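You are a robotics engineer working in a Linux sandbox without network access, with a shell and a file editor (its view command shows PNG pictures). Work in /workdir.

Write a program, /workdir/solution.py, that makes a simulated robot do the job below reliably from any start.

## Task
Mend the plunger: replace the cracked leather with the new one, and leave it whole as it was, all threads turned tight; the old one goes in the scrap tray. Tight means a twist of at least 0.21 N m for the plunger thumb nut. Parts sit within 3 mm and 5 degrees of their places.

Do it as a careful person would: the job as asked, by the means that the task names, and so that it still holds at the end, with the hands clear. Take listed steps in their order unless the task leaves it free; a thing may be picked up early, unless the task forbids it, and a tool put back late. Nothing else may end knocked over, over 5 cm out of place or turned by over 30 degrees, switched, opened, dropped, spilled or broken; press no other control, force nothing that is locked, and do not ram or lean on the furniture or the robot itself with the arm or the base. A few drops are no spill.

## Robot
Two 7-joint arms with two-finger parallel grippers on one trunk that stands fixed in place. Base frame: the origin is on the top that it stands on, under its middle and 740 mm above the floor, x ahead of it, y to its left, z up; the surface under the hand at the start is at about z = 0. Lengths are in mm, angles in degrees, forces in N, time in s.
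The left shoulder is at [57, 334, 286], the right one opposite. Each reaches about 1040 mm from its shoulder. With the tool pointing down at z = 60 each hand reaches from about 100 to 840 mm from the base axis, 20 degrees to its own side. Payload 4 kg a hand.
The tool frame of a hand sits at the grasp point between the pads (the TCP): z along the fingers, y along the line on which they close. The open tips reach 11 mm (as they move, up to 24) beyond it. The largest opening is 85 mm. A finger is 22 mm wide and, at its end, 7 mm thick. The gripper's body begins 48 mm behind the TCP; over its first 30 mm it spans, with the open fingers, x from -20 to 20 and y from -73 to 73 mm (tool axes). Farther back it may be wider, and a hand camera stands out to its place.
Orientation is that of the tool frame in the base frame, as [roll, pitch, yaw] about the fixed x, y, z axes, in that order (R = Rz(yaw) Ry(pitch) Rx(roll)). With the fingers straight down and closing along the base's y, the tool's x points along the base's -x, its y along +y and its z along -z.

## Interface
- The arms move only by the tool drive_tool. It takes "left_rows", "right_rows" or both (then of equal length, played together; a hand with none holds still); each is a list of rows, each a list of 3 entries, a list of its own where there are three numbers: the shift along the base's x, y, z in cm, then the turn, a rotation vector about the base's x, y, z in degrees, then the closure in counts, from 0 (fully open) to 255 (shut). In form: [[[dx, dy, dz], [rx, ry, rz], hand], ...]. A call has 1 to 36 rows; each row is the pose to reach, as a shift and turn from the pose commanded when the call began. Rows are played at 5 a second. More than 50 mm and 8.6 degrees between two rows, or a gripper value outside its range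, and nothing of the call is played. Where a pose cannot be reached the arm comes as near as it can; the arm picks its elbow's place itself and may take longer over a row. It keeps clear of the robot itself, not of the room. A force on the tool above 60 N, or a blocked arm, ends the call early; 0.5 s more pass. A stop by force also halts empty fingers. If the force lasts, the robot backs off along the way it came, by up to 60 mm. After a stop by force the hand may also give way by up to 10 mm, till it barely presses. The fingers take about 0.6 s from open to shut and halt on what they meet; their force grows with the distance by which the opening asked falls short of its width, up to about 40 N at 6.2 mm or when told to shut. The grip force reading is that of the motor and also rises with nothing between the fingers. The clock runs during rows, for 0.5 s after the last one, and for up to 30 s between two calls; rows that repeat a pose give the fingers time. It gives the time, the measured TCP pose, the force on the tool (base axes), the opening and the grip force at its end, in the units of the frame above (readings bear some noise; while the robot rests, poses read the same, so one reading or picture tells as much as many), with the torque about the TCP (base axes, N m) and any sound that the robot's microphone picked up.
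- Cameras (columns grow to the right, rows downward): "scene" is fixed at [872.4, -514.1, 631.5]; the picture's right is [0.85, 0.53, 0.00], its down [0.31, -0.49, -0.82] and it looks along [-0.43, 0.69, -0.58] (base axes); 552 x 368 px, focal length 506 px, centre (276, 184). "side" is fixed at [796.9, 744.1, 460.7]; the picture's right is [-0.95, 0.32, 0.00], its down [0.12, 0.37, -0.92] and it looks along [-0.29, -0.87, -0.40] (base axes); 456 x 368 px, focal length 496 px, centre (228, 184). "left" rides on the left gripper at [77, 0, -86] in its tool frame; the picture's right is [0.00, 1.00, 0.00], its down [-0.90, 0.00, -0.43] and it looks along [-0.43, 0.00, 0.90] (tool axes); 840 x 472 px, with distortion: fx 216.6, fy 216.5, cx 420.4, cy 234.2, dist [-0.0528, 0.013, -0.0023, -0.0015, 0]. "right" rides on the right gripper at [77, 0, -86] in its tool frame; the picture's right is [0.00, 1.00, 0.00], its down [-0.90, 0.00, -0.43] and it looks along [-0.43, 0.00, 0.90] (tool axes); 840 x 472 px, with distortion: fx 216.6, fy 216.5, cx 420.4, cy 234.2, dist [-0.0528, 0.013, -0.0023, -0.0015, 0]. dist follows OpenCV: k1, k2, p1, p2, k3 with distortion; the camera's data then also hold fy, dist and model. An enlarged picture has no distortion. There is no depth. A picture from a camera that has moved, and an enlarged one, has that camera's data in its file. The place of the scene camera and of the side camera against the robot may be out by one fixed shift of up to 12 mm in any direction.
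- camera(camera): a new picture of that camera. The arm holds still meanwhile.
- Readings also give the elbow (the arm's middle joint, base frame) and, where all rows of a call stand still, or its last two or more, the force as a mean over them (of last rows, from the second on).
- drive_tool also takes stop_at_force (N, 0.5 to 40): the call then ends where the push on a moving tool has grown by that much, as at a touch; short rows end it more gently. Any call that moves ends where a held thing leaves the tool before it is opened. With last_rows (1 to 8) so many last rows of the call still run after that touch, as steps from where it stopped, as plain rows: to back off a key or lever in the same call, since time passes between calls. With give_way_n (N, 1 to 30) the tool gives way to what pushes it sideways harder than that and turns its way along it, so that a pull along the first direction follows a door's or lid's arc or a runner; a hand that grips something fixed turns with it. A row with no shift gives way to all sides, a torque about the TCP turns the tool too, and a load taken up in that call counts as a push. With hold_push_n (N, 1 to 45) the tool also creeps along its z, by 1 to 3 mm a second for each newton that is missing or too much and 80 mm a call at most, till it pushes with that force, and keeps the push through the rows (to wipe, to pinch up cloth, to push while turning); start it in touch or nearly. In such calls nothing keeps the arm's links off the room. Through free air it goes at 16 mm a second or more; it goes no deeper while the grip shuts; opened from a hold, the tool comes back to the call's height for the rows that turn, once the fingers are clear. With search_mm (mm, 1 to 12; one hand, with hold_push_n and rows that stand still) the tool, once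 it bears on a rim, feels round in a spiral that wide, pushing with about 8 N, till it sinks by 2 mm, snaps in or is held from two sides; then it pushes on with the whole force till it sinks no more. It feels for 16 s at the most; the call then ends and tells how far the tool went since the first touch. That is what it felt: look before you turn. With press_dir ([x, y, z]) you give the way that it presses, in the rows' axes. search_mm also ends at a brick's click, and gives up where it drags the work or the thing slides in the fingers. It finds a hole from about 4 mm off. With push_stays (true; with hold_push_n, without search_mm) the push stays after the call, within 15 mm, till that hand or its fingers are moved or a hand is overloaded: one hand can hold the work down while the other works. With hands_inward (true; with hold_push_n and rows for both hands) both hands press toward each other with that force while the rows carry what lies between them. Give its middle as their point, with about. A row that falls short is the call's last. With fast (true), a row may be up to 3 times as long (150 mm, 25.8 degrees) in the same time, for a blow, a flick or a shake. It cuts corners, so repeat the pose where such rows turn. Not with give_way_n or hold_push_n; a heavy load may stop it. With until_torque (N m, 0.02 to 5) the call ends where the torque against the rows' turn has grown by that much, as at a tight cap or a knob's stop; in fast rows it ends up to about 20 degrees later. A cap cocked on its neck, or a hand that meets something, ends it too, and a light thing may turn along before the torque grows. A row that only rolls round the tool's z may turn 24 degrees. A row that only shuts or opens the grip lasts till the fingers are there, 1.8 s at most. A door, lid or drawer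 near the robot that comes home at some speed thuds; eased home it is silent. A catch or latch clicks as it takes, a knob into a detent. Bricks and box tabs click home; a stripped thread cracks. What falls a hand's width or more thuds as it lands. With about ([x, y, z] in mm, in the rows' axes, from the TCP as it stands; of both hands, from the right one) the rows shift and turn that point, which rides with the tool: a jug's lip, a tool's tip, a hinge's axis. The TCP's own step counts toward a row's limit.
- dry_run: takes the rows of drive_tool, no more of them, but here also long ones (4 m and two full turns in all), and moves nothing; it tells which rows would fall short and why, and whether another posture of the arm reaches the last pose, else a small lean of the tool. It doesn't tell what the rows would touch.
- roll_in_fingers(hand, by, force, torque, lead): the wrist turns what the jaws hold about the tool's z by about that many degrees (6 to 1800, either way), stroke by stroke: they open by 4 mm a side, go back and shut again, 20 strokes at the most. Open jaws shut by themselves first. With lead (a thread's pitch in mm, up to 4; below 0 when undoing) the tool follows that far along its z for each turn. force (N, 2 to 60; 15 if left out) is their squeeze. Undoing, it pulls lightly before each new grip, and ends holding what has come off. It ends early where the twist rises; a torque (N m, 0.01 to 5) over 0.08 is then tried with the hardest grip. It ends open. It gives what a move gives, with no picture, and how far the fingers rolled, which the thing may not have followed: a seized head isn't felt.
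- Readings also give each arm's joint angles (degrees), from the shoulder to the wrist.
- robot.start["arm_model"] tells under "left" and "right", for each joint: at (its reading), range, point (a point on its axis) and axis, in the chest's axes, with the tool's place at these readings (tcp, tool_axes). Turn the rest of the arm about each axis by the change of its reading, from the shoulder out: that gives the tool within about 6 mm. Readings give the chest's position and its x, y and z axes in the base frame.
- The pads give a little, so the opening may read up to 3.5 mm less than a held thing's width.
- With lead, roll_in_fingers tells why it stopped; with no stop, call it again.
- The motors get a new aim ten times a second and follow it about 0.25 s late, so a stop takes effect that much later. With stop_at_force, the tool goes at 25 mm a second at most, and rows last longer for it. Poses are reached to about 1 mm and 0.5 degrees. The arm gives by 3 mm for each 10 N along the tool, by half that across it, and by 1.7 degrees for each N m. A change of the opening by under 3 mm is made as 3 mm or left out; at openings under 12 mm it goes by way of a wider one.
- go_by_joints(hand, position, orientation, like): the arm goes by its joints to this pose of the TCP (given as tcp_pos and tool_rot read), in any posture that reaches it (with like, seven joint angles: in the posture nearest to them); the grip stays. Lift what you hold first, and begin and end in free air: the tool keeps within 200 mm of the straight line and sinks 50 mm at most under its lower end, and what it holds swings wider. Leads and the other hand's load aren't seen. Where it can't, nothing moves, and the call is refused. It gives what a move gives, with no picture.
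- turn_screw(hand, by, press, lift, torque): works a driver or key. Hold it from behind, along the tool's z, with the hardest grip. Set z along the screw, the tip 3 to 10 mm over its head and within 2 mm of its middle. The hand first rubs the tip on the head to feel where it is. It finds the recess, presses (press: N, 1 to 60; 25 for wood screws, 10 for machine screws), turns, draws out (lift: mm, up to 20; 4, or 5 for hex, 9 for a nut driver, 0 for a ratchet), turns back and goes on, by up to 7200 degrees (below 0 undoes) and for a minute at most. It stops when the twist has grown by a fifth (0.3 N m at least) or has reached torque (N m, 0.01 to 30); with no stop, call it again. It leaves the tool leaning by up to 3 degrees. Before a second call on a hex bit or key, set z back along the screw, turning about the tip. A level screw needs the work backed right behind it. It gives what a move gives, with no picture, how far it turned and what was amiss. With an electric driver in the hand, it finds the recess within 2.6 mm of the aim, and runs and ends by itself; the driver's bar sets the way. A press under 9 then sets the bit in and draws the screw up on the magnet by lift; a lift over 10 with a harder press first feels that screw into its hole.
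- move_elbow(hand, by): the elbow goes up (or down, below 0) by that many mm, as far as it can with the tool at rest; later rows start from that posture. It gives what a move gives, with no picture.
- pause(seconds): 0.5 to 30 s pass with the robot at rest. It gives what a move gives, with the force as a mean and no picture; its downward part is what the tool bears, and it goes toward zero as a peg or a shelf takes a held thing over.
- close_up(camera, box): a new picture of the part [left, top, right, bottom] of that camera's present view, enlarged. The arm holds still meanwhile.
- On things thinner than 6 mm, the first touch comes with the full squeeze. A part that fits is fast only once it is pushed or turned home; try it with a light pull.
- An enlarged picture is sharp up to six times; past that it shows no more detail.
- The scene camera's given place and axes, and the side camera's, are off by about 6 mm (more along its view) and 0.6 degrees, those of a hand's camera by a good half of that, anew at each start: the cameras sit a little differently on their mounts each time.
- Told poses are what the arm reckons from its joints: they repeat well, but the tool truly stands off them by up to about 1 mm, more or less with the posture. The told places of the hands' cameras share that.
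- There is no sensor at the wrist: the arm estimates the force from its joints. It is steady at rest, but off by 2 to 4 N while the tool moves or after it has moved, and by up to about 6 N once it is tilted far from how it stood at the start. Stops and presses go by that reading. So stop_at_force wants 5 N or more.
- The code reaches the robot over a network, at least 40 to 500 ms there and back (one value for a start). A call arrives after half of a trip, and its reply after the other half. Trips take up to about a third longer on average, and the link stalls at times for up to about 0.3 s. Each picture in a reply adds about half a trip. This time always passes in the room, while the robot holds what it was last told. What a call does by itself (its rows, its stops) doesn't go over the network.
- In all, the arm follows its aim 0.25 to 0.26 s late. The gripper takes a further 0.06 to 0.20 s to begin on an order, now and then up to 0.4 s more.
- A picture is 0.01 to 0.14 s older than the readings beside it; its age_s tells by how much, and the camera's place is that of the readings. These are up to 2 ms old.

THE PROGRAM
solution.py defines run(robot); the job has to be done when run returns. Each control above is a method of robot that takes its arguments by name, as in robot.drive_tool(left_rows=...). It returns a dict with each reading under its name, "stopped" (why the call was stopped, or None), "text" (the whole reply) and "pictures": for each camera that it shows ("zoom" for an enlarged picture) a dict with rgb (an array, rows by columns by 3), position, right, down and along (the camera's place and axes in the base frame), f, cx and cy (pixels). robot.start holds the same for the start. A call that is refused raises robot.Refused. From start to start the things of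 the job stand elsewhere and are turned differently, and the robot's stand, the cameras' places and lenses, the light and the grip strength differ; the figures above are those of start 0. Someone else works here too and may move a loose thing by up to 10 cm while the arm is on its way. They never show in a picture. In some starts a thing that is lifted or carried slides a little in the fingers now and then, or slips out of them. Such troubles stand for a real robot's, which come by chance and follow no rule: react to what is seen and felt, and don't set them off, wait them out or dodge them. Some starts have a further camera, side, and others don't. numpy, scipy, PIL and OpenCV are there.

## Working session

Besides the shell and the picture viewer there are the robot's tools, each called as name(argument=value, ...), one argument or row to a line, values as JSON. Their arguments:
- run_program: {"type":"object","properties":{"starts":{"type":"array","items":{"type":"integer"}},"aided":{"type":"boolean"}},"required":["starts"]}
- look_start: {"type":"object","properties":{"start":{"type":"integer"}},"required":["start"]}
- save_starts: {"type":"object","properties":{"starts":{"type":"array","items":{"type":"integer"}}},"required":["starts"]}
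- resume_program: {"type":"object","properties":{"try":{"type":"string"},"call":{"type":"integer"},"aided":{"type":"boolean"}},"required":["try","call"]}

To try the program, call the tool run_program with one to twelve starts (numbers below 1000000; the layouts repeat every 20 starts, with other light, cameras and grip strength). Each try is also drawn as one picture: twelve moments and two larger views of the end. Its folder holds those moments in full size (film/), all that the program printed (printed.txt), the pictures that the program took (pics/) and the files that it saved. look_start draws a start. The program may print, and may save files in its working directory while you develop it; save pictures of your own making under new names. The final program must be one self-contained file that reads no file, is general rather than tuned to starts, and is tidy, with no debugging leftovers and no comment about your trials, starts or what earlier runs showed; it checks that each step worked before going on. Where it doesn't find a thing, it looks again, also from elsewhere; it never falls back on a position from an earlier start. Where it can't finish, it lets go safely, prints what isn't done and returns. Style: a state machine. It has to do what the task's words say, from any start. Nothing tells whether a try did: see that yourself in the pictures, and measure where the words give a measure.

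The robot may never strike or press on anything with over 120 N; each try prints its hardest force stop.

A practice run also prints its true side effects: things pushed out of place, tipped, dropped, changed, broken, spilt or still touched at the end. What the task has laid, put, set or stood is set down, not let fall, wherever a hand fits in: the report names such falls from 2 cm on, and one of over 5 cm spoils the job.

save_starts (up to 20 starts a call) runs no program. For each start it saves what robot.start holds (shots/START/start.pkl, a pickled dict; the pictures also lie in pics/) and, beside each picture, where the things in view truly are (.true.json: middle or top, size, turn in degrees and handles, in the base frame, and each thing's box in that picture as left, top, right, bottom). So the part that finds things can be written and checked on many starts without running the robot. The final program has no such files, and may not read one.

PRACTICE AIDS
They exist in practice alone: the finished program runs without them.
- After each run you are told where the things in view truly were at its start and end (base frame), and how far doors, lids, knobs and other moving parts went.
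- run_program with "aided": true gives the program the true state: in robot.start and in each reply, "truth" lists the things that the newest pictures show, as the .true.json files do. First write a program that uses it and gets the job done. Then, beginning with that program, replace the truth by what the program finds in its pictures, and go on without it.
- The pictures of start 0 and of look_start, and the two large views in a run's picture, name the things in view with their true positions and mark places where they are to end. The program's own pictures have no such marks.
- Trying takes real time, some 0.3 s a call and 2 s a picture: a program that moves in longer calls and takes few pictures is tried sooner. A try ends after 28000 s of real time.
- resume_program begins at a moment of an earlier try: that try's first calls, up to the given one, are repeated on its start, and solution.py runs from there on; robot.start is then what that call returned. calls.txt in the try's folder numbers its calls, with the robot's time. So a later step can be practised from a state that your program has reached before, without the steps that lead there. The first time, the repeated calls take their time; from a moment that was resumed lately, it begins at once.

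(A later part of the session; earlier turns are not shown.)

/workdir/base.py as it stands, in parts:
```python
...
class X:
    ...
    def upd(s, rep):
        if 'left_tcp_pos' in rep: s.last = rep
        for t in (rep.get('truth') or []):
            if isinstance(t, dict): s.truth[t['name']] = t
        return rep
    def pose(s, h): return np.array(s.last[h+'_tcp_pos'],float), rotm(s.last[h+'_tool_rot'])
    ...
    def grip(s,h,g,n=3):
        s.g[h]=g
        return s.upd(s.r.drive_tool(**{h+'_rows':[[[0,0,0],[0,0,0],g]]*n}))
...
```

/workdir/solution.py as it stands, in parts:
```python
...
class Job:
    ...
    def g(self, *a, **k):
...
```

```bash
cd /workdir; for d in 003 004 005; do echo == $d; ls runs/${d}_start0; grep -v "^$" runs/${d}_start0/printed.txt | cut -c1-240 | head -50; done; cat runs/005_start0/solution.py | tail -30; cat runs/005_start0/calls.txt | tail -12
```

```text
== 003
calls.txt
film
film.png
h0.pkl
h0.png
h1.pkl
h1.png
pics
printed.txt
s0.pkl
s0.png
s1.pkl
s1.png
s2.pkl
s2.png
s3.pkl
s3.png
solution.py
settle t 4.7 p [543.4, 31.5, 170.0] r [-179.9, 0.4, 89.9] F [-0.5, -0.2, 0.4] T [-0.05, -0.09, 0.02] o 52.5 g 0.1 j [31.7, 47.4, -11.4, 60.7, 9.0, 73.1, 47.8] stop None
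settle t 5.9 p [542.8, 32.3, 169.8] r [179.7, 0.1, 90.4] F [-1.0, -0.4, 3.2] T [0.17, -0.05, -0.03] o 52.5 g 0.2 j [31.7, 47.0, -11.5, 61.5, 9.1, 72.2, 48.0] stop None
settle t 7.2 p [543.2, 32.0, 170.9] r [179.9, -0.3, 89.9] F [0.3, -0.7, 2.8] T [0.05, -0.05, -0.11] o 52.5 g 0.1 j [31.3, 46.9, -11.6, 61.5, 8.7, 72.2, 47.9] stop None
 t 7.2 p [543.2, 32.0, 170.9] r [179.9, -0.3, 89.9] F [0.3, -0.7, 2.8] T [0.05, -0.05, -0.11] o 52.5 g 0.1 j [31.3, 46.9, -11.6, 61.5, 8.7, 72.2, 47.9] stop None
settle t 9.9 p [542.9, 32.0, 113.4] r [180.0, 0.3, 89.9] F [-1.1, -0.1, 0.4] T [0.01, -0.06, 0.09] o 52.5 g 0.2 j [31.6, 50.4, -11.1, 65.5, 9.7, 65.1, 47.0] stop None
settle t 11.1 p [542.8, 32.1, 113.3] r [180.0, 0.3, 89.9] F [-1.2, -0.1, -0.1] T [0.02, -0.06, 0.1] o 52.5 g 0.1 j [31.6, 50.4, -11.1, 65.5, 9.7, 65.1, 47.0] stop None
settle t 12.4 p [543.0, 31.9, 113.1] r [179.8, -0.4, 90.4] F [-0.3, 0.9, 1.6] T [-0.13, 0.0, -0.06] o 52.5 g 0.1 j [31.1, 50.0, -11.5, 66.4, 9.5, 64.1, 47.7] stop None
 t 12.4 p [543.0, 31.9, 113.1] r [179.8, -0.4, 90.4] F [-0.3, 0.9, 1.6] T [-0.13, 0.0, -0.06] o 52.5 g 0.1 j [31.1, 50.0, -11.5, 66.4, 9.5, 64.1, 47.7] stop None
grip t 14.8 p [543.0, 31.8, 113.0] r [179.8, -0.4, 90.4] F [-0.6, 1.1, 1.4] T [-0.13, -0.11, -0.03] o 30.4 g 19.5 j [31.1, 50.0, -11.5, 66.4, 9.5, 64.1, 47.7] stop None
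time_s: 89.5
right_tcp_pos: [543.3, 31.8, 116.0]
right_tool_rot: [-179.7, -0.6, 90.5]
right_contact_force: [-1.7, 0.1, -0.9]
right_mean force: [-1.59, 0.05, -1.0]
right_ft_torque: [-0.01, -0.27, -0.01]
right_opening: 45.5
right_grip_force: 0.1
right_joint angles: [29.0, 50.5, -15.6, 65.6, 12.5, 65.3, 46.2]
right_elbow: [346.0, -178.0, 555.1]
fingers rolled: -720.0
strokes: 6
    plunger thumb nut ([543.0, 32.0, 97.0], 46.0, 0, [90.0, 104.0])
    plunger body ([547.0, 37.0, 53.0], 47.0, 0, [9.0, 98.0])
time_s: 164.4
right_tcp_pos: [543.3, 31.6, 118.4]
right_tool_rot: [-179.0, -1.0, 90.3]
right_contact_force: [0.0, -0.5, 0.2]
right_mean force: [-0.15, -0.36, 0.25]
right_ft_torque: [0.1, 0.08, -0.13]
right_opening: 45.5
right_grip_force: 0.0
right_joint angles: [28.1, 50.8, -16.9, 65.0, 12.7, 66.2, 46.1]
right_elbow: [349.0, -181.9, 553.0]
fingers rolled: -720.0
strokes: 6
    plunger thumb nut ([543.0, 32.0, 100.0], 45.0, 0, [93.0, 107.0])
    plunger body ([547.0, 37.0, 53.0], 47.0, 0, [9.0, 98.0])
== 004
calls.txt
film
film.png
h0.pkl
h0.png
h1.pkl
h1.png
h2.pkl
h2.png
h3.pkl
h3.png
h4.pkl
h4.png
h5.pkl
h5.png
pics
printed.txt
s0.pkl
s0.png
s1.pkl
s1.png
s3.pkl
s3.png
s5.pkl
s5.png
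solution.py
time_s: 226.2
right_tcp_pos: [543.1, 31.4, 120.4]
right_tool_rot: [179.5, -0.8, -139.3]
right_contact_force: [-0.7, -0.1, 1.8]
right_mean force: [-0.97, -0.28, 1.69]
right_ft_torque: [0.16, -0.08, -0.01]
right_opening: 45.5
right_grip_force: 0.0
right_joint angles: [17.7, 57.4, -45.2, 63.2, 37.8, 73.9, 161.9]
right_elbow: [397.9, -230.0, 515.9]
fingers rolled: -670.0
strokes: 5
    plunger thumb nut ([543.0, 32.0, 103.0], -5.0, 0, [96.0, 110.0])
    plunger body ([547.0, 36.0, 53.0], 47.0, 0, [9.0, 98.0])
lifted t 230.9 p [538.3, 28.3, 121.6] r [-178.3, 1.0, 90.3] F [-0.5, 0.7, -16.3] T [0.13, 0.0, 0.11] o 30.4 g 32.2 j [29.0, 51.0, -16.7, 63.7, 13.5, 69.0, 45.2] stop None
    plunger thumb nut ([538.0, 27.0, 104.0], -133.0, 1, [97.0, 111.0])
    plunger body ([542.0, 31.0, 54.0], 40.0, 1, [9.0, 100.0])
above t 238.2 p [584.6, -77.4, 96.9] r [-179.7, -0.8, 90.2] F [-6.9, -3.0, 0.1] T [0.16, -0.3, -0.1] o 29.6 g 33.4 j [16.4, 49.4, -17.2, 72.6, 14.0, 60.0, 55.2] stop stopped in row 4 (right hand): the force on the tool passed its limit at 7
down t 239.4 p [584.7, -77.3, 97.0] r [-179.8, -1.0, 90.1] F [-4.0, -1.5, -1.7] T [0.1, -0.15, -0.16] o 29.6 g 38.0 j [16.3, 49.3, -17.3, 72.8, 14.0, 59.7, 55.3] stop stopped in row 3 (right hand): the force on the tool changed by as much a
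time_s: 239.4
right_tcp_pos: [584.7, -77.3, 97.0]
right_tool_rot: [-179.8, -1.0, 90.1]
right_contact_force: [-4.0, -1.5, -1.7]
right_ft_torque: [0.1, -0.15, -0.16]
right_opening: 29.6
right_grip_force: 38.0
right_joint angles: [16.3, 49.3, -17.3, 72.8, 14.0, 59.7, 55.3]
right_elbow: [367.1, -246.0, 562.1]
right joints allow a turn about the tool's z of: [270.0, -140.0]
stops so far: 3, the hardest at 79 N
stopped in row 3 (right hand): the force on the tool changed by as much as was asked; the commanded pose now lies on the row's line, as far along as the tool got
opened t 241.7 p [584.7, -77.3, 97.0] r [-179.8, -1.0, 90.1] F [-0.6, -1.3, 2.3] T [0.37, -0.06, 0.15] o 48.9 g 0.0 j [16.3, 49.3, -17.3, 72.8, 13.9, 59.7, 55.3] stop None
    plunger thumb nut ([585.0, -81.0, 103.0], -135.0, 0, [96.0, 110.0])
    plunger body ([589.0, -76.0, 53.0], 51.0, 0, [9.0, 98.0])
at spreader t 253.1 p [543.0, 31.9, 100.4] r [179.9, -0.1, 90.0] F [0.2, -0.7, 1.8] T [0.29, 0.14, 0.12] o 42.1 g 0.0 j [29.0, 51.6, -16.4, 66.7, 14.3, 63.5, 44.2] stop None
grip spreader t 254.9 p [543.0, 31.9, 101.6] r [179.9, -0.1, 90.0] F [1.1, -0.6, 2.9] T [0.18, 0.15, 0.23] o 14.8 g 0.1 j [29.0, 51.6, -16.4, 66.6, 14.3, 63.6, 44.2] stop None
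pull t 256.2 p [542.8, 31.7, 102.6] r [-179.7, 0.2, 90.0] F [-0.9, -0.3, 2.4] T [0.01, -0.22, -0.01] o 14.8 g 0.1 j [29.0, 51.8, -16.4, 65.8, 14.2, 64.6, 44.4] stop None
pull t 257.9 p [543.5, 32.6, 107.9] r [179.8, -0.1, 90.0] F [-1.1, -0.3, 0.2] T [0.16, -0.15, -0.04] o 14.8 g 0.2 j [29.1, 51.2, -16.5, 66.0, 14.2, 64.5, 44.3] stop None
pull t 259.1 p [542.6, 32.1, 110.1] r [179.9, -0.1, 90.0] F [-1.4, -0.1, 1.6] T [0.1, -0.15, -0.11] o 14.8 g 0.2 j [29.0, 51.0, -16.5, 66.1, 14.2, 64.6, 44.3] stop None
pull t 260.4 p [542.8, 32.4, 113.4] r [-179.7, 0.2, 90.0] F [-0.2, -0.1, 0.8] T [0.05, -0.12, 0.06] o 14.8 g 0.1 j [29.1, 51.1, -16.6, 65.1, 14.0, 65.9, 44.5] stop None
pull t 261.7 p [543.1, 31.2, 114.8] r [179.8, -0.1, 90.0] F [0.0, 0.5, 3.1] T [0.05, -0.11, -0.13] o 14.8 g 0.0 j [28.9, 50.6, -16.6, 65.9, 14.1, 65.2, 44.4] stop None
pull t 263.7 p [543.1, 31.7, 156.2] r [179.8, -0.1, 90.0] F [0.1, 0.0, -0.5] T [-0.01, 0.16, -0.07] o 14.8 g 0.1 j [29.0, 48.3, -17.1, 62.6, 13.5, 70.7, 45.0] stop None
    iron spreader ([585.0, -81.0, 75.0], 51.0, 0, [62.0, 88.0])
    cracked leather ([586.0, -81.0, 66.0], 51.0, 0, [58.0, 75.0])
    plunger body ([589.0, -76.0, 53.0], 51.0, 0, [9.0, 98.0])
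== 005
calls.txt
film
film.png
h0.pkl
h0.png
pics
printed.txt
s0.pkl
s0.png
solution.py
time_s: 310.3
right_tcp_pos: [543.5, 30.8, 128.0]
right_tool_rot: [-179.1, -0.7, 94.7]
right_contact_force: [-0.3, -1.8, 0.4]
right_ft_torque: [0.33, -0.06, 0.04]
right_opening: 31.2
right_grip_force: 39.6
right_joint angles: [27.7, 50.5, -18.3, 63.9, 14.0, 68.0, 49.7]
right_elbow: [348.9, -185.0, 554.9]
fingers rolled: -469.0
strokes: 8
stopped: it has come off its thread and is still held
{'stopped': 'it has come off its thread and is still held', 'time_s': 310.3, 'fingers rolled': -469.0, 'strokes': 8}
    plunger thumb nut ([543.0, 31.0, 111.0], -179.0, 1, [103.0, 118.0])
    plunger body ([548.0, 36.0, 53.0], 47.0, 0, [9.0, 98.0])
    x=d@pic['right']/(d@pic['along']); y=d@pic['down']/(d@pic['along'])
    if 'dist' in pic:
        k1,k2,p1,p2,k3=pic['dist']; r2=x*x+y*y; k=1+k1*r2+k2*r2*r2+k3*r2**3
        x,y=x*k+2*p1*x*y+p2*(r2+2*x*x), y*k+p1*(r2+2*y*y)+2*p2*x*y
    return np.array([pic['cx']+pic['f']*x, pic['cy']+pic.get('fy',pic['f'])*y])
def handcam(x,h):
    p,R=x.pose(h); s=x.r.start['pictures'][h] if h in x.r.start.get('pictures',{}) else None
    return dict(position=p+R@np.array([77,0,-86.]),right=R@np.array([0,1.,0]),down=R@np.array([-.902,0,-.431]),along=R@np.array([-.431,0,.902]),f=216.6,cx=420.4,cy=234.2,dist=[-0.0528,0.013,-0.0023,-0.0015,0])
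def around(pic,P,w,hh=None):
    u=project(pic,P); hh=hh or w
    return [u[0]-w,u[1]-hh,u[0]+w,u[1]+hh]
def tr(x,*names):
    for n in names:
        t=x.truth.get(n); print('   ',n,t and (t.get('centre'),t.get('yaw'),t.get('tilt'),t.get('foot_top_z')))
def short(rep,h='right'):
    print('\n'.join(l for l in rep['text'].split('\n') if not l.startswith(('left' if h=='right' else 'right','chest'))))
def settle(x,h,p,R,g=None,tol=0.4):
    p=np.array(p,float)
    x.move(h,p,R,g=g,hold=2)
    for i in range(2):
        if np.linalg.norm(x.pose(h)[0]-p)<tol: break
        x.move(h,p,R,hold=2)
SD={'position': np.array([796.9, 744.1, 460.7]), 'right': np.array([-0.949 ,  0.3152,  0.    ]), 'down': np.array([ 0.1245,  0.3748, -0.9187]), 'along': np.array([-0.2896, -0.8719, -0.395 ]), 'f': 495.5, 'cx': 228.0, 'cy': 184.0}
def run(robot):
    x=X(robot); h='right'; sd=SD
    for i in range(3):
        rep=x.upd(robot.roll_in_fingers(hand=h,by=-720,force=20,lead=-1.5)); short(rep); print({k:v for k,v in rep.items() if not k.startswith(('left','right','chest','truth','text','pictures'))})
        x.zoom('side',around(sd,[543,32,90],38,30),'s%d'%i); tr(x,'plunger thumb nut','plunger body')
        x.zoom(h,around(handcam(x,h),[543,32,105],70,40),'h%d'%i)
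        if x.last['right_opening']<36: break
12 14.9 s close_up
13 15.2 s close_up
14 89.5 s roll_in_fingers
15 89.7 s close_up
16 164.4 s roll_in_fingers
17 164.5 s close_up
18 226.2 s roll_in_fingers
19 226.3 s close_up
20 226.5 s close_up
21 310.3 s roll_in_fingers
22 310.5 s close_up
23 310.7 s close_up
```

```bash
cd /workdir; sed -n 1,75p base.py; sed -n 55,135p runs/017_start40/log.txt | cut -c1-300 | sed -e "s/the commanded pose now.*//"
```

```text
import numpy as np, cv2, pickle, json
from scipy.spatial.transform import Rotation as Rot

def rotm(rpy): return Rot.from_euler('xyz', rpy, degrees=True).as_matrix()
def Rz(a): return Rot.from_euler('z', a, degrees=True).as_matrix()
def Ry(a): return Rot.from_euler('y', a, degrees=True).as_matrix()
def Rx(a): return Rot.from_euler('x', a, degrees=True).as_matrix()
DOWN = np.diag([-1., 1., -1.])

class X:
    def __init__(s, robot):
        s.r = robot; s.last = robot.start; s.g = {'left':0,'right':0}; s.n=0; s.truth={}
        s.upd(robot.start)
    def upd(s, rep):
        if 'left_tcp_pos' in rep: s.last = rep
        for t in (rep.get('truth') or []):
            if isinstance(t, dict): s.truth[t['name']] = t
        return rep
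    def pose(s, h): return np.array(s.last[h+'_tcp_pos'],float), rotm(s.last[h+'_tool_rot'])
    def brief(s,h,tag=''):
        l=s.last
        print(tag, 't',l['time_s'], 'p',l[h+'_tcp_pos'],'r',l[h+'_tool_rot'],'F',l[h+'_contact_force'],'T',l[h+'_ft_torque'],'o',l[h+'_opening'],'g',l[h+'_grip_force'],'j',l[h+'_joint angles'],'stop',l.get('stopped'))
    def move(s, h, p=None, R=None, g=None, step=35., rstep=8., hold=1, **kw):
        p0,R0 = s.pose(h)
        p = p0 if p is None else np.array(p,float); R = R0 if R is None else R
        if g is not None: s.g[h]=g
        d=p-p0; rv=Rot.from_matrix(R@R0.T).as_rotvec(degrees=True)
        n=max(1,int(np.ceil(max(np.linalg.norm(d)/step,np.linalg.norm(rv)/rstep))))
        rows=[[list(map(float,d*k/n/10)),list(map(float,rv*k/n)),s.g[h]] for k in range(1,n+1)]
        rows+= [rows[-1]]*hold
        return s.upd(s.r.drive_tool(**{h+'_rows':rows},**kw))
    def grip(s,h,g,n=3):
        s.g[h]=g
        return s.upd(s.r.drive_tool(**{h+'_rows':[[[0,0,0],[0,0,0],g]]*n}))
    def zoom(s, cam, box, name=None):
        rep=s.upd(s.r.close_up(camera=cam, box=[int(round(b)) for b in box]))
        pic=rep['pictures']['zoom']
        if name: s.save(pic,name)
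        return pic
    def cam(s, cam, name=None):
        rep=s.upd(s.r.camera(camera=cam)); pic=rep['pictures'][cam]
        if name: s.save(pic,name)
        return pic
    def save(s,pic,name):
        cv2.imwrite(name+'.png', pic['rgb'][:,:,::-1])
        pickle.dump(dict(pic=pic,last={k:v for k,v in s.last.items() if k!='pictures'},truth=s.truth),open(name+'.pkl','wb'))

def project(pic,P):
    d=np.array(P,float)-pic['position']
    x=d@pic['right']/(d@pic['along']); y=d@pic['down']/(d@pic['along'])
    if 'dist' in pic:
        k1,k2,p1,p2,k3=pic['dist']; r2=x*x+y*y; k=1+k1*r2+k2*r2*r2+k3*r2**3
        x,y=x*k+2*p1*x*y+p2*(r2+2*x*x), y*k+p1*(r2+2*y*y)+2*p2*x*y
    return np.array([pic['cx']+pic['f']*x, pic['cy']+pic.get('fy',pic['f'])*y])
def handcam(x,h):
    p,R=x.pose(h); s=x.r.start['pictures'][h] if h in x.r.start.get('pictures',{}) else None
    return dict(position=p+R@np.array([77,0,-86.]),right=R@np.array([0,1.,0]),down=R@np.array([-.902,0,-.431]),along=R@np.array([-.431,0,.902]),f=216.6,cx=420.4,cy=234.2,dist=[-0.0528,0.013,-0.0023,-0.0015,0])
def around(pic,P,w,hh=None):
    u=project(pic,P); hh=hh or w
    return [u[0]-w,u[1]-hh,u[0]+w,u[1]+hh]
def tr(x,*names):
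    for n in names:
        t=x.truth.get(n); print('   ',n,t and (t.get('centre'),t.get('yaw'),t.get('tilt'),t.get('foot_top_z')))
def short(rep,h='right'):
    print('\n'.join(l for l in rep['text'].split('\n') if not l.startswith(('left' if h=='right' else 'right','chest'))))
def settle(x,h,p,R,g=None,tol=0.4):
    p=np.array(p,float)
    x.move(h,p,R,g=g,hold=2)
    for i in range(2):
        if np.linalg.norm(x.pose(h)[0]-p)<tol: break
        x.move(h,p,R,hold=2)
SD={'position': np.array([796.9, 744.1, 460.7]), 'right': np.array([-0.949 ,  0.3152,  0.    ]), 'down': np.array([ 0.1245,  0.3748, -0.9187]), 'along': np.array([-0.2896, -0.8719, -0.395 ]), 'f': 495.5, 'cx': 228.0, 'cy': 184.0}
def ori(az,lean=0.): return Rz(az-180)@DOWN@Ry(-lean)
def path_rows(p0,R0,poses,g):
    return [[list(map(float,(np.array(p)-p0)/10)),list(map(float,Rot.from_matrix(R@R0.T).as_rotvec(degrees=True))),g] for p,R in poses]
 305.3 STATE pull_spreader call 52 ['cracked leather', 'spreader'] None
 306.9     #53 driv l [464.1, 108.2, 134.4] [180.0, 0.0, -29.0] F [0.9, 1.2, -1.5] Tz 0.15 o 44.7 g 0.1 j [22, 31, -8, 98, 5, 50, -4]  
 308.4     #54 driv l [541.5, 33.1, 138.0] [180.0, 0.0, -32.0] F [0.6, 2.9, -0.3] Tz -0.08 o 44.7 g 0.0 j [27, 43, -8, 74, 6, 62, -4]  
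 308.4   stack ['cracked leather', 'spreader'] [542.0, 33.8, 58.0] ['2:0.79/1.00', '2:0.79/0.73', '3:0.61/0.73', '3:0.61/0.73', '3:0.61/0.72', '3:0.60/0.74'] shift [-2.4, -1.1, -0.3]
 315.9     #56 driv l [542.8, 37.5, 147.1] [-180.0, 20.0, 80.0] F [-0.3, 0.5, -0.9] Tz 0.12 o 37.7 g 0.0 j [25, 40, 8, 82, -29, 57, -82]  
 316.9     #57 driv l [542.7, 37.3, 146.9] [-180.0, 20.0, 80.0] F [-0.4, 0.7, -0.6] Tz 0.14 o 37.7 g 0.0 j [25, 40, 8, 82, -29, 58, -82]  
 317.9     #58 driv l [542.4, 36.6, 132.0] [-180.0, 20.0, 80.0] F [-2.3, 1.0, 0.6] Tz 0.34 o 37.7 g 0.0 j [25, 41, 8, 83, -30, 56, -82]  
 318.8     #59 driv l [542.5, 36.7, 132.2] [-180.0, 20.0, 80.0] F [-2.2, 1.0, 0.6] Tz 0.34 o 37.7 g 0.0 j [25, 41, 8, 83, -30, 56, -82]  
 319.8     #60 driv l [542.5, 36.7, 132.1] [-180.0, 20.0, 80.0] F [-2.3, 1.0, 0.7] Tz 0.34 o 37.7 g 0.0 j [25, 41, 8, 83, -30, 56, -82]  
 320.8     #61 driv l [542.9, 37.5, 131.7] [-180.0, 20.0, 80.0] F [-0.4, 1.2, 2.1] Tz 0.23 o 37.7 g 0.0 j [24, 41, 7, 83, -30, 55, -81]  
 323.2     #62 driv l [542.4, 37.6, 101.8] [-180.0, 20.0, 80.0] F [0.7, 2.9, 3.0] Tz 0.22 o 37.7 g 0.0 j [24, 43, 6, 85, -31, 52, -79]  
 324.8     #63 driv l [542.4, 37.7, 101.6] [-180.0, 20.0, 80.0] F [1.2, 1.0, 3.5] Tz 0.06 o 23.1 g 39.2 j [24, 43, 6, 85, -31, 52, -79]  
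 328.2     #64 driv r [509.8, -147.0, 299.9] [-180.0, -0.0, -100.0] F [-1.8, 1.5, 0.4] Tz 0.13 o 75.1 g 0.1 j [4, 27, -29, 75, 13, 80, -133]  
 330.4     #65 driv r [525.9, -59.6, 179.7] [180.0, 50.0, -100.0] F [-0.7, 0.5, -2.0] Tz -0.12 o 75.1 g 0.0 j [-30, 50, -57, 107, -17, 21, -92]  
 332.2     #66 driv r [530.5, -29.0, 119.3] [180.0, 50.0, -100.0] F [-1.3, 1.0, -2.7] Tz -0.1 o 75.1 g 0.1 j [-24, 58, -54, 107, -16, 13, -89]  
 333.2     #67 driv r [530.6, -29.1, 119.7] [180.0, 50.0, -100.0] F [-1.3, 1.0, -2.7] Tz -0.08 o 75.1 g 0.1 j [-24, 58, -54, 107, -16, 13, -89]  
 334.2     #68 driv r [531.3, -29.8, 120.7] [180.0, 50.0, -100.0] F [-1.8, 1.3, -3.0] Tz -0.19 o 75.1 g 0.0 j [-24, 58, -54, 107, -16, 13, -89]  
 335.2     #69 driv r [531.2, -29.8, 120.6] [180.0, 50.0, -100.0] F [-1.9, 1.3, -3.0] Tz -0.2 o 75.1 g 0.0 j [-24, 58, -54, 107, -16, 13, -89]  
 338.7     #70 driv r [539.4, 23.5, 74.7] [-180.0, 50.0, -100.0] F [-2.0, 0.8, -1.9] Tz -0.24 o 75.1 g 0.0 j [-16, 64, -52, 104, -17, 6, -88]  
 340.3     #71 driv r [539.7, 23.3, 74.8] [-180.0, 50.0, -100.0] F [-2.4, 0.9, -1.4] Tz -0.32 o 62.4 g 0.1 j [-16, 64, -52, 104, -17, 6, -88]  
 341.7     #72 driv r [539.7, 23.2, 74.8] [-180.0, 50.0, -100.0] F [-2.4, 0.7, -1.5] Tz -0.32 o 55.1 g 0.1 j [-16, 64, -52, 104, -17, 6, -88]  
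 343.8     #73 driv r [540.3, 22.9, 74.9] [-179.0, 50.0, -99.0] F [0.6, -0.2, -2.0] Tz -0.34 o 51.5 g 39.6 j [-16, 64, -52, 103, -16, 7, -88]  
 348.0     #74 driv l [543.0, 36.8, 147.4] [-180.0, 20.0, 80.0] F [0.8, 0.8, -0.6] Tz 0.17 o 0.0 g 32.1 j [25, 40, 8, 82, -30, 57, -82] stopped in row 17 (left hand): the held thing left the tool; the commanded pose is now the measured one 
 348.0   SETBACK pull_spreader stopped in row 17 (left hand): the held thing left the tool; the commanded pose is now the measured one {'new leather': ([517.0, -135.0, 18.0], 0), 'iron spreader': ([542.0, 32.0, 75.0], 0), 'plunger thumb nut': ([465.0, 108.0, 16.0], 0), 'cracked leather': ([542.0, 33
 348.0 STATE recover call 74 ['cracked leather', 'spreader'] None
 349.6     #75 driv r [540.1, 23.1, 74.9] [-179.0, 50.0, -99.0] F [-1.7, 0.4, -1.9] Tz -0.27 o 74.9 g 0.0 j [-16, 64, -52, 103, -16, 7, -88]  
 351.6     #76 driv r [529.7, -37.7, 126.9] [-179.0, 50.0, -99.0] F [-1.4, 1.3, -2.9] Tz -0.34 o 74.9 g 0.1 j [-25, 57, -54, 108, -17, 14, -87]  
 353.8     #77 driv r [512.5, -135.4, 300.2] [-180.0, 0.0, -100.0] F [-0.7, 0.4, -0.2] Tz -0.01 o 74.9 g 0.1 j [11, 27, -20, 74, 9, 80, -130]  
 354.9     #78 driv r [512.5, -135.9, 379.8] [-180.0, 0.0, -100.0] F [-0.2, 1.8, 0.2] Tz 0.02 o 74.9 g 0.0 j [11, 26, -21, 60, 9, 94, -129]  
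 362.0     #79 go_b r [399.6, -380.0, 379.9] [-180.0, 0.0, -8.0] F [-0.5, 0.2, 0.2] Tz 0.09 o 74.9 g 0.0 j [-48, 7, -45, 87, 4, 87, -4]  
 363.5     #80 driv l [543.0, 36.9, 147.2] [-180.0, 20.0, 80.0] F [0.8, 0.9, -0.5] Tz 0.17 o 40.0 g 0.0 j [25, 40, 8, 82, -30, 57, -82]  
 367.9     #81 driv l [541.8, 33.6, 138.2] [180.0, 0.0, -32.0] F [0.7, 1.3, 0.7] Tz 0.2 o 40.0 g 0.1 j [26, 43, -8, 74, 6, 62, -4]  
 367.9   stack ['cracked leather', 'spreader'] [540.6, 34.3, 58.0] ['2:0.64/0.98', '2:0.64/0.70', '3:0.48/0.77', '3:0.49/0.72', '3:0.49/0.71', '3:0.49/0.71'] shift [-2.4, -1.1, -0.3]
 367.9 STATE pull_spreader call 82 ['cracked leather', 'spreader'] None
 372.1     #83 driv l [541.2, 34.5, 138.1] [180.0, 0.0, -32.0] F [-0.1, -0.9, 2.5] Tz 0.18 o 40.0 g 0.0 j [26, 43, -8, 74, 6, 62, -4]  
 372.1   stack ['cracked leather', 'spreader'] [540.6, 34.0, 58.0] ['2:0.64/1.00', '2:0.64/0.71', '3:0.50/0.73', '3:0.49/0.74', '3:0.49/0.73', '3:0.49/0.72'] shift [-2.4, -1.1, -0.3]
 379.3     #85 driv l [541.2, 37.1, 147.3] [180.0, 20.0, 80.0] F [-0.5, 1.3, 1.5] Tz 0.03 o 36.9 g 0.0 j [25, 39, 8, 83, -30, 57, -82]  
 380.3     #86 driv l [541.2, 37.1, 147.1] [180.0, 20.0, 80.0] F [-0.5, 1.3, 1.5] Tz 0.03 o 36.9 g 0.0 j [25, 39, 8, 83, -30, 57, -82]  
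 381.5     #87 driv l [540.8, 37.4, 131.6] [-180.0, 20.0, 80.0] F [-2.2, 2.0, 1.2] Tz 0.32 o 36.9 g 0.1 j [25, 41, 7, 84, -30, 55, -81]  
 382.5     #88 driv l [540.9, 37.4, 131.9] [180.0, 20.0, 80.0] F [-2.1, 2.0, 1.2] Tz 0.32 o 36.9 g 0.0 j [25, 41, 7, 84, -30, 55, -81]  
 384.9     #89 driv l [541.3, 37.9, 102.2] [-180.0, 20.0, 80.0] F [1.9, 0.5, 1.2] Tz 0.11 o 36.9 g 0.0 j [24, 43, 7, 85, -31, 52, -79]  
 386.4     #90 driv l [542.2, 37.5, 102.0] [180.0, 20.0, 80.0] F [2.5, 0.8, 3.3] Tz 0.15 o 23.9 g 39.8 j [24, 43, 7, 85, -31, 52, -79]  
 389.8     #91 driv r [509.1, -147.4, 299.8] [180.0, -0.0, -100.0] F [-0.7, 0.1, 0.1] Tz 0.18 o 74.9 g 0.1 j [3, 28, -31, 74, 14, 81, -133]  
 392.1     #92 driv r [525.0, -58.9, 180.4] [-180.0, 50.0, -100.0] F [-1.7, 1.6, -2.4] Tz -0.19 o 74.9 g 0.0 j [-31, 50, -58, 107, -14, 21, -95]  
 393.9     #93 driv r [529.0, -29.2, 119.6] [180.0, 50.0, -100.0] F [-1.7, 2.1, -1.2] Tz -0.26 o 74.9 g 0.0 j [-25, 58, -55, 108, -13, 12, -92]  
 394.9     #94 driv r [529.1, -29.4, 119.9] [-180.0, 50.0, -100.0] F [-1.7, 2.1, -1.2] Tz -0.26 o 74.9 g 0.1 j [-25, 58, -55, 108, -13, 12, -92]  
 398.4     #95 driv r [538.3, 23.3, 75.0] [180.0, 50.0, -100.0] F [-2.5, 1.9, -1.7] Tz -0.29 o 74.9 g 0.1 j [-16, 64, -52, 104, -14, 6, -91]  
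 400.1     #96 driv r [538.3, 23.2, 75.0] [180.0, 50.0, -100.0] F [-2.5, 2.0, -1.7] Tz -0.3 o 61.6 g 0.1 j [-16, 64, -52, 104, -14, 6, -91]  
 401.4     #97 driv r [538.2, 23.2, 75.0] [180.0, 50.0, -100.0] F [-2.5, 2.0, -1.7] Tz -0.3 o 55.6 g 0.0 j [-16, 64, -52, 104, -14, 6, -91]  
 403.0     #98 driv r [539.7, 22.5, 75.8] [-180.0, 50.0, -100.0] F [-0.5, 0.6, 0.4] Tz -0.41 o 52.0 g 38.7 j [-16, 64, -52, 104, -14, 6, -91]  
 406.8     #99 driv l [541.0, 36.9, 146.7] [180.0, 20.0, 80.0] F [0.3, 0.6, -1.8] Tz 0.07 o 23.9 g 39.5 j [25, 39, 8, 83, -30, 57, -82]  
 408.4     #100 driv r [538.4, 23.1, 75.6] [-180.0, 50.0, -100.0] F [-2.8, 2.1, -1.6] Tz -0.4 o 74.9 g 0.1 j [-16, 64, -52, 104, -14, 6, -91]  
 410.4     #101 driv r [528.5, -37.6, 126.4] [-180.0, 50.0, -100.0] F [-1.1, 1.1, -2.7] Tz -0.24 o 74.9 g 0.0 j [-26, 57, -55, 108, -15, 13, -90]  
 412.6     #102 driv r [510.5, -135.0, 300.2] [-180.0, 0.0, -100.0] F [-0.7, 2.6, 1.0] Tz 0.02 o 74.9 g 0.1 j [9, 27, -23, 74, 10, 80, -131]  
 413.8     #103 driv r [510.7, -135.6, 380.0] [-180.0, 0.0, -100.0] F [-0.9, 1.1, 1.1] Tz -0.01 o 74.9 g 0.1 j [10, 26, -22, 60, 9, 94, -130]  
 420.9     #104 go_b r [400.0, -380.5, 380.1] [-180.0, 0.0, -8.0] F [0.4, 0.7, 0.8] Tz 0.09 o 74.9 g 0.0 j [-48, 7, -45, 87, 5, 87, -4]  
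 420.9   v105 find spreader [10.5, -0.8, 39.8] axis [-0.34, 0.0, -0.94] e0.78 c0.95 err [-1.6, 1.3, -0.4] 0
 420.9   hold [10.5, -0.8, 39.8] [-0.34, 0.0, -0.94] e0.75
 420.9 STATE park call 105 ['cracked leather'] spreader
 422.2     #106 driv l [540.7, 37.3, 151.6] [-180.0, 20.0, 80.0] F [0.8, 2.2, -1.9] Tz 0.27 o 23.9 g 39.4 j [25, 39, 8, 83, -29, 58, -83]  
 425.6     #107 driv l [573.5, -9.6, 151.9] [180.0, 20.0, -19.0] F [0.2, 1.2, -0.3] Tz 0.28 o 23.9 g 40.1 j [31, 75, -1, 5, -3, 118, -13]  ['left hand out of reach, approached as far as the arm can: row 14 (row 14: joint 6 at its end (1 is at the shou']
 425.6   SETBACK park the left hand fell short of its aim {'new leather': ([517.0, -135.0, 18.0], 0), 'iron spreader': ([569.0, -9.0, 124.0], 0), 'plunger thumb nut': ([464.0, 108.0, 16.0], 0), 'cracked leather': ([541.0, 33.0, 67.0], 0), 'scrap tray': ([485.0, 225.0, 23.0], 0)} []
 425.6 STATE recover call 107 ['cracked leather'] spreader
 427.9     #108 driv l [498.0, 60.6, 161.7] [180.0, -0.0, -32.0] F [2.1, 0.2, -0.9] Tz 0.06 o 23.9 g 39.1 j [26, 35, -8, 84, 5, 59, -4]  
 427.9   stack ['cracked leather'] [539.7, 34.4, 58.0] ['1:0.69/1.00', '0:0.26/0.24', '1:0.24/0.00'] shift [-2.4, -1.1, -0.3]
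 427.9 STATE park call 109 ['cracked leather'] spreader
 432.3     #110 driv l [609.8, -59.7, 152.1] [-180.0, 20.0, -125.0] F [0.8, 3.2, 1.8] Tz 0.03 o 23.9 g 40.3 j [39, 62, -16, 36, 33, 87, 74]  
 433.7     #111 driv l [610.0, -59.0, 85.1] [-180.0, 20.0, -125.0] F [-0.2, 1.5, 0.5] Tz -0.02 o 23.9 g 39.9 j [39, 65, -15, 41, 34, 79, 70]  
 433.7   v112 find spreader [8.6, 0.5, 41.0] axis [-0.32, -0.0, -0.95] e0.73 c0.99 err [-0.1, 1.8, -0.4] 1
 433.7   hold [9.1, 0.5, 40.8] [-0.34, 0.0, -0.94] e0.68
 436.0     #113 driv l [609.9, -61.7, 58.0] [-180.0, 20.0, -125.0] F [0.3, 2.4, 1.9] Tz 0.06 o 23.9 g 39.9 j [39, 67, -15, 42, 34, 77, 69]  
 438.3     #114 driv l [610.3, -61.8, 49.8] [-180.0, 20.0, -125.0] F [1.5, -0.3, 2.9] Tz 0.22 o 23.9 g 39.7 j [39, 68, -15, 42, 34, 76, 69] stopped in row 8 (left hand): the force on the tool changed by as much as was asked; 
 439.9     #115 driv l [610.3, -61.8, 49.8] [-180.0, 20.0, -125.0] F [1.6, -0.2, 2.9] Tz 0.22 o 38.0 g 0.1 j [39, 68, -15, 42, 34, 76, 69]  
 441.3     #116 driv l [610.0, -61.4, 84.6] [-180.0, 20.0, -125.0] F [-0.8, 1.4, -2.6] Tz 0.03 o 38.0 g 0.2 j [39, 66, -15, 40, 34, 80, 70]  
 441.3 STATE lift_leather call 116 ['cracked leather'] None
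 442.6     #117 driv l [610.3, -61.6, 136.8] [-180.0, 20.0, -125.0] F [1.2, 0.6, -0.1] Tz 0.09 o 38.0 g 0.2 j [40, 63, -15, 36, 33, 86, 73]  
 446.6     #118 driv l [539.4, 34.0, 137.9] [180.0, 0.0, -32.0] F [1.6, 1.5, 0.0] Tz 0.19 o 38.0 g 0.1 j [27, 43, -8, 74, 6, 62, -4]  
 446.6   stack ['cracked leather'] [539.9, 34.3, 58.0] ['1:0.69/0.98', '2:0.57/0.88', '2:0.57/0.61', '3:0.47/0.72', '3:0.47/0.72', '3:0.47/0.71'] shift [-2.4, -1.1, -0.3]
 450.7     #120 driv l [540.0, 34.6, 133.1] [180.0, 0.0, -32.0] F [0.2, 2.0, 1.8] Tz -0.05 o 73.3 g 0.1 j [27, 43, -8, 74, 6, 62, -3]  
 451.9     #121 driv l [540.2, 34.4, 112.3] [180.0, 0.0, -32.0] F [0.0, 0.5, 2.0] Tz 0.19 o 73.3 g 0.0 j [27, 45, -7, 76, 6, 59, -4]  
 454.3     #122 driv l [539.5, 34.6, 82.5] [180.0, -0.0, -32.0] F [1.3, 1.7, 2.5] Tz 0.08 o 73.3 g 0.1 j [27, 47, -7, 78, 6, 54, -4]  
```

```bash
cd /workdir; sed -n 136,166p runs/017_start40/log.txt | cut -c1-330 | sed -e "s/the commanded pose now.*//"
cat > x1.py <<'EOF'
def run(robot):
    x=X(robot); h='right' if robot.start['right_tcp_pos'][2]<200 else 'left'
    def st(tag):
        l=x.last; n=x.truth.get('plunger thumb nut',{}); b=x.truth.get('plunger body',{})
        print(tag,'t',l['time_s'],'p',l[h+'_tcp_pos'],'r',l[h+'_tool_rot'],'F',l[h+'_contact_force'],'T',l[h+'_ft_torque'],'o',l[h+'_opening'],'g',l[h+'_grip_force'],'j7',l[h+'_joint angles'][6],'| nut',n.get('centre'),n.get('yaw'),n.get('tilt'),n.get('foot_top_z'),'body',b.get('centre'),b.get('yaw'),b.get('tilt'),(l.get('stopped') or '')[:60],flush=True)
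    x.g[h]=118
    st('start')
    print(json.dumps(x.truth.get('plunger thumb nut')))
    p,R=x.pose(h)
    for stroke in range(4):
        p,R=x.pose(h)
        j7=x.last[h+'_joint angles'][6]*(1 if h=='right' else -1)
        back=j7+20
        if back>20:
            rows=[[[0,0,0],[0,0,-back*k/12],118] for k in range(1,13)]; rows+=rows[-1:]
            x.upd(robot.drive_tool(**{h+'_rows':rows})); 
        st('back')
        x.grip(h,255); st('grip')
        for k in range(1,9):
            rows=[[[0,0,0.0094*i/3],[0,0,22.5*i/3],255] for i in range(1,4)]; rows+=rows[-1:]
            x.upd(robot.drive_tool(**{h+'_rows':rows})); st(' turn')
            if k%2==0:
                z0=x.pose(h)[0][2]
                x.upd(robot.drive_tool(**{h+'_rows':[[[0,0,0.1],[0,0,0],255],[[0,0,0.2],[0,0,0],255],[[0,0,0.3],[0,0,0],255],[[0,0,0.3],[0,0,0],255]]})); st('  pull')
                if x.truth['plunger thumb nut']['centre'][2]>=105.5:
                    x.upd(robot.drive_tool(**{h+'_rows':[[[0,0,0.2*i],[0,0,0],255] for i in range(1,6)]},stop_at_force=8)); st('  lift'); return
                x.upd(robot.drive_tool(**{h+'_rows':[[[0,0,-0.15],[0,0,0],255],[[0,0,-0.3],[0,0,0],255],[[0,0,-0.3],[0,0,0],255]]})); st('  down')
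        x.grip(h,118); st('open')
EOF
cat base.py x1.py > solution.py
```

```text
 455.9     #123 driv l [540.2, 33.9, 83.6] [180.0, -0.0, -32.0] F [2.8, 1.8, 3.2] Tz 0.11 o 46.8 g 14.3 j [27, 47, -7, 78, 6, 54, -4]  
 459.1     #124 driv l [539.4, 34.6, 130.8] [180.0, -0.0, -32.0] F [0.3, 0.9, -0.6] Tz 0.38 o 50.7 g 39.6 j [27, 43, -8, 75, 6, 61, -3]  
 459.1   v125 find cracked leather [0.2, -1.0, 25.0] axis [0.0, -0.0, -1.0] e0.73 c0.77 err [-0.9, 1.3, 0.2] 0
 459.1   hold [0.3, -1.0, 24.8] [0.0, -0.0, -1.0] e0.72
 459.1 STATE scrap call 125 [] cracked leather
 460.5     #126 driv l [539.8, 34.6, 135.2] [180.0, -0.0, -32.0] F [2.0, 0.7, 0.5] Tz 0.18 o 50.7 g 39.4 j [27, 43, -8, 75, 6, 61, -3]  
 463.5     #127 driv l [437.9, 269.4, 136.2] [-180.0, 0.0, -44.0] F [2.1, -0.2, -1.2] Tz 0.23 o 50.7 g 39.2 j [0, 23, -12, 112, 7, 43, 27]  
 463.5   v128 find scrap tray [483.1, 226.4, 6.1] axis [-0.0, -0.0, 1.0] e0.79 c0.86 err [-1.9, 1.4, -3.3] 0
 465.0     #129 driv l [429.0, 261.5, 135.7] [-180.0, -0.0, -34.0] F [2.3, 1.4, 1.3] Tz 0.21 o 50.7 g 40.4 j [2, 22, -9, 114, 5, 43, 18]  
 465.0   v130 find scrap tray [483.2, 226.5, 6.0] axis [0.0, -0.0, 1.0] e0.79 c0.86 err [-1.8, 1.5, -3.4] 0
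 466.7     #131 driv l [482.3, 226.0, 135.4] [-180.0, 0.0, -34.0] F [1.2, 1.9, 0.5] Tz 0.18 o 50.7 g 39.7 j [7, 29, -9, 103, 6, 48, 14]  
 468.1     #132 driv l [481.7, 226.1, 69.8] [-180.0, 0.0, -34.0] F [-0.4, 0.4, 1.2] Tz 0.11 o 50.7 g 40.2 j [8, 35, -8, 107, 7, 37, 13]  
 468.1   v133 find cracked leather [0.3, -0.7, 24.9] axis [0.0, -0.0, -1.0] e0.78 c0.93 err [-0.6, 1.5, 0.3] 0
 468.1   hold [0.4, -0.7, 24.8] [0.0, -0.0, -1.0] e0.78
 470.4     #134 driv l [482.4, 226.4, 42.4] [-180.0, 0.0, -34.0] F [-0.4, 2.1, 2.6] Tz 0.18 o 50.7 g 39.9 j [8, 39, -7, 108, 8, 33, 12]  
 472.0     #135 driv l [482.7, 226.3, 38.1] [-180.0, 0.0, -34.0] F [3.1, 1.6, 3.5] Tz 0.13 o 50.7 g 40.0 j [8, 39, -7, 108, 8, 32, 12] stopped in row 5 (left hand): the force on the tool changed by as much as was asked; 
 472.0   SETBACK scrap the cracked leather did not come to stand where it should {'new leather': ([517.0, -135.0, 18.0], 0), 'iron spreader': ([613.0, -58.0, 22.0], 0), 'plunger thumb nut': ([464.0, 108.0, 16.0], 0), 'cracked leather': ([484.0, 226.0, 22.0], 0), 'scrap tray': ([485.0, 225.0, 23.0], 0)} []
 472.0 STATE recover call 135 [] cracked leather
 473.8     #136 driv l [482.4, 226.5, 136.1] [-180.0, 0.0, -34.0] F [0.9, 0.4, 0.0] Tz 0.03 o 50.7 g 39.8 j [6, 29, -9, 103, 6, 48, 14]  
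 476.0     #137 driv l [497.5, 60.3, 140.0] [180.0, 0.0, -32.0] F [1.4, 0.6, 0.6] Tz 0.06 o 50.7 g 39.5 j [25, 37, -9, 86, 6, 57, -4]  
 476.0   stack [] [540.6, 34.5, 58.0] ['0:0.94/1.00', '3:0.27/0.95', '3:0.24/0.94', '3:0.23/0.95', '3:0.19/0.91', '3:0.18/0.91'] shift [-2.4, -1.1, -0.3]
 476.0 STATE scrap call 138 [] cracked leather
 480.2     #139 driv l [428.6, 262.7, 135.9] [-180.0, -0.0, -34.0] F [1.3, 0.6, -0.7] Tz 0.16 o 50.7 g 39.9 j [2, 22, -9, 114, 5, 43, 18]  
 480.2   v140 find scrap tray [483.0, 226.4, 5.8] axis [0.0, 0.0, 1.0] e0.79 c0.86 err [-2.0, 1.4, -3.5] 0
 482.0     #141 driv l [482.2, 226.3, 135.7] [-180.0, 0.0, -34.0] F [-0.4, 3.5, 1.0] Tz 0.18 o 50.7 g 39.3 j [7, 29, -9, 103, 6, 48, 14]  
 483.4     #142 driv l [482.2, 226.0, 69.5] [-180.0, 0.0, -34.0] F [0.8, 0.2, 2.0] Tz 0.14 o 50.7 g 39.5 j [8, 35, -7, 107, 7, 37, 13]  
 483.4   v143 find cracked leather [-0.1, -0.8, 25.0] axis [0.0, -0.0, -1.0] e0.79 c0.90 err [-1.3, 1.7, -0.1] 0
 483.4   hold [0.1, -0.8, 24.8] [0.0, -0.0, -1.0] e0.78
 485.7     #144 driv l [482.6, 225.4, 42.7] [-180.0, 0.0, -34.0] F [0.9, 1.9, 2.1] Tz 0.12 o 50.7 g 39.7 j [8, 38, -7, 107, 8, 33, 12]  
 487.4     #145 driv l [482.5, 225.4, 38.1] [-180.0, 0.0, -34.0] F [1.4, 1.3, 3.1] Tz 0.21 o 50.7 g 39.9 j [8, 39, -7, 108, 8, 32, 12] stopped in row 6 (left hand): the force on the tool changed by as much as was asked; 
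 487.4   SETBACK scrap the cracked leather did not come to stand where it should {'new leather': ([517.0, -135.0, 18.0], 0), 'iron spreader': ([613.0, -58.0, 22.0], 0), 'plunger thumb nut': ([464.0, 108.0, 16.0], 0), 'cracked leather': ([484.0, 225.0, 22.0], 0), 'scrap tray': ([485.0, 225.0, 23.0], 0)} []
```

resume_program(
  try="017_start54",
  call=42,
  aided=true,
)

```text
start 54: the program ran to its end; ended at 287 s after 6 calls; force stops 0; side effects: pl nut is still touched; picture: runs/018_start54/film.png
truly, at the start (base frame, mm): plunger body middle [622.0, -166.0, 53.0], turned 26.0 degrees; new leather middle [457.0, -87.0, 18.0], turned -127.0 degrees; iron spreader middle [616.0, -169.0, 74.0], turned 26.0 degrees; plunger thumb nut middle [616.0, -169.0, 94.0], turned 26.0 degrees; cracked leather middle [616.0, -169.0, 66.0], turned 26.0 degrees; scrap top [805.0, -138.0, 13.0], turned -1.0 degrees; plunger leaflet middle [693.0, 149.0, 133.0], turned 15.0 degrees; plunger work board middle [640.0, -166.0, 5.0], turned -1.0 degrees
truly, at the end (base frame, mm): plunger body middle [622.0, -165.0, 53.0], turned 27.0 degrees; new leather middle [457.0, -87.0, 18.0], turned -127.0 degrees; iron spreader middle [616.0, -168.0, 75.0], turned 27.0 degrees; plunger thumb nut middle [615.0, -168.0, 117.0], turned 44.0 degrees; cracked leather middle [616.0, -168.0, 67.0], turned 27.0 degrees; scrap top [805.0, -138.0, 13.0], turned -1.0 degrees; plunger work board middle [640.0, -166.0, 5.0], turned -1.0 degrees; scrap tray middle [805.0, -138.0, 23.0], turned -1.0 degrees; plunger leaflet middle [693.0, 149.0, 133.0], turned 15.0 degrees
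start t 275.2 p [614.8, -168.4, 124.8] r [179.8, -0.1, -153.9] F [-0.6, 1.0, 1.4] T [-0.04, -0.15, -0.05] o 45.6 g 0.1 j7 164.9 | nut [616.0, -169.0, 103.0] 41.0 0 [96.0, 110.0] body [622.0, -166.0, 53.0] 27.0 0 
{"name": "plunger thumb nut", "centre": [616.0, -169.0, 103.0], "size": [32.0, 32.0, 14.0], "yaw": 41.0, "tilt": 0, "foot_top_z": [96.0, 110.0]}
back t 278.7 p [614.3, -168.9, 124.7] r [-180.0, 0.0, 21.2] F [0.7, 1.0, -0.2] T [0.0, 0.03, -0.05] o 45.6 g 0.0 j7 30.2 | nut [616.0, -169.0, 103.0] 41.0 0 [96.0, 110.0] body [622.0, -166.0, 53.0] 27.0 0 
grip t 280.2 p [614.5, -169.4, 124.8] r [179.9, 0.0, 21.3] F [0.0, -1.0, 0.4] T [-0.07, 0.07, -0.01] o 30.8 g 35.7 j7 30.1 | nut [616.0, -168.0, 103.0] 41.0 0 [96.0, 110.0] body [622.0, -166.0, 53.0] 27.0 0 
 turn t 281.7 p [615.5, -168.9, 124.5] r [179.8, -0.3, 43.2] F [2.4, -1.3, 0.6] T [-0.2, 0.0, -0.37] o 31.6 g 35.9 j7 49.2 | nut [616.0, -168.0, 103.0] 43.0 0 [96.0, 110.0] body [622.0, -166.0, 53.0] 27.0 0 
 turn t 283.2 p [615.7, -168.6, 124.5] r [179.7, 0.1, 65.5] F [1.9, -0.8, 0.1] T [-0.17, -0.23, -0.46] o 31.3 g 35.6 j7 68.9 | nut [616.0, -168.0, 103.0] 43.0 0 [96.0, 110.0] body [622.0, -166.0, 53.0] 27.0 0 
  pull t 284.8 p [614.7, -168.7, 127.5] r [-179.9, 0.1, 66.2] F [0.5, 0.7, -0.7] T [-0.03, 0.02, 0.04] o 31.3 g 36.1 j7 69.4 | nut [614.0, -168.0, 106.0] 44.0 0 [99.0, 113.0] body [622.0, -165.0, 53.0] 27.0 0 
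  lift t 286.5 p [615.1, -168.3, 137.5] r [-180.0, 0.1, 66.1] F [-0.1, 1.2, 0.2] T [-0.15, -0.05, 0.05] o 31.3 g 35.6 j7 68.9 | nut [615.0, -168.0, 117.0] 44.0 0 [110.0, 124.0] body [622.0, -165.0, 53.0] 27.0 0
```

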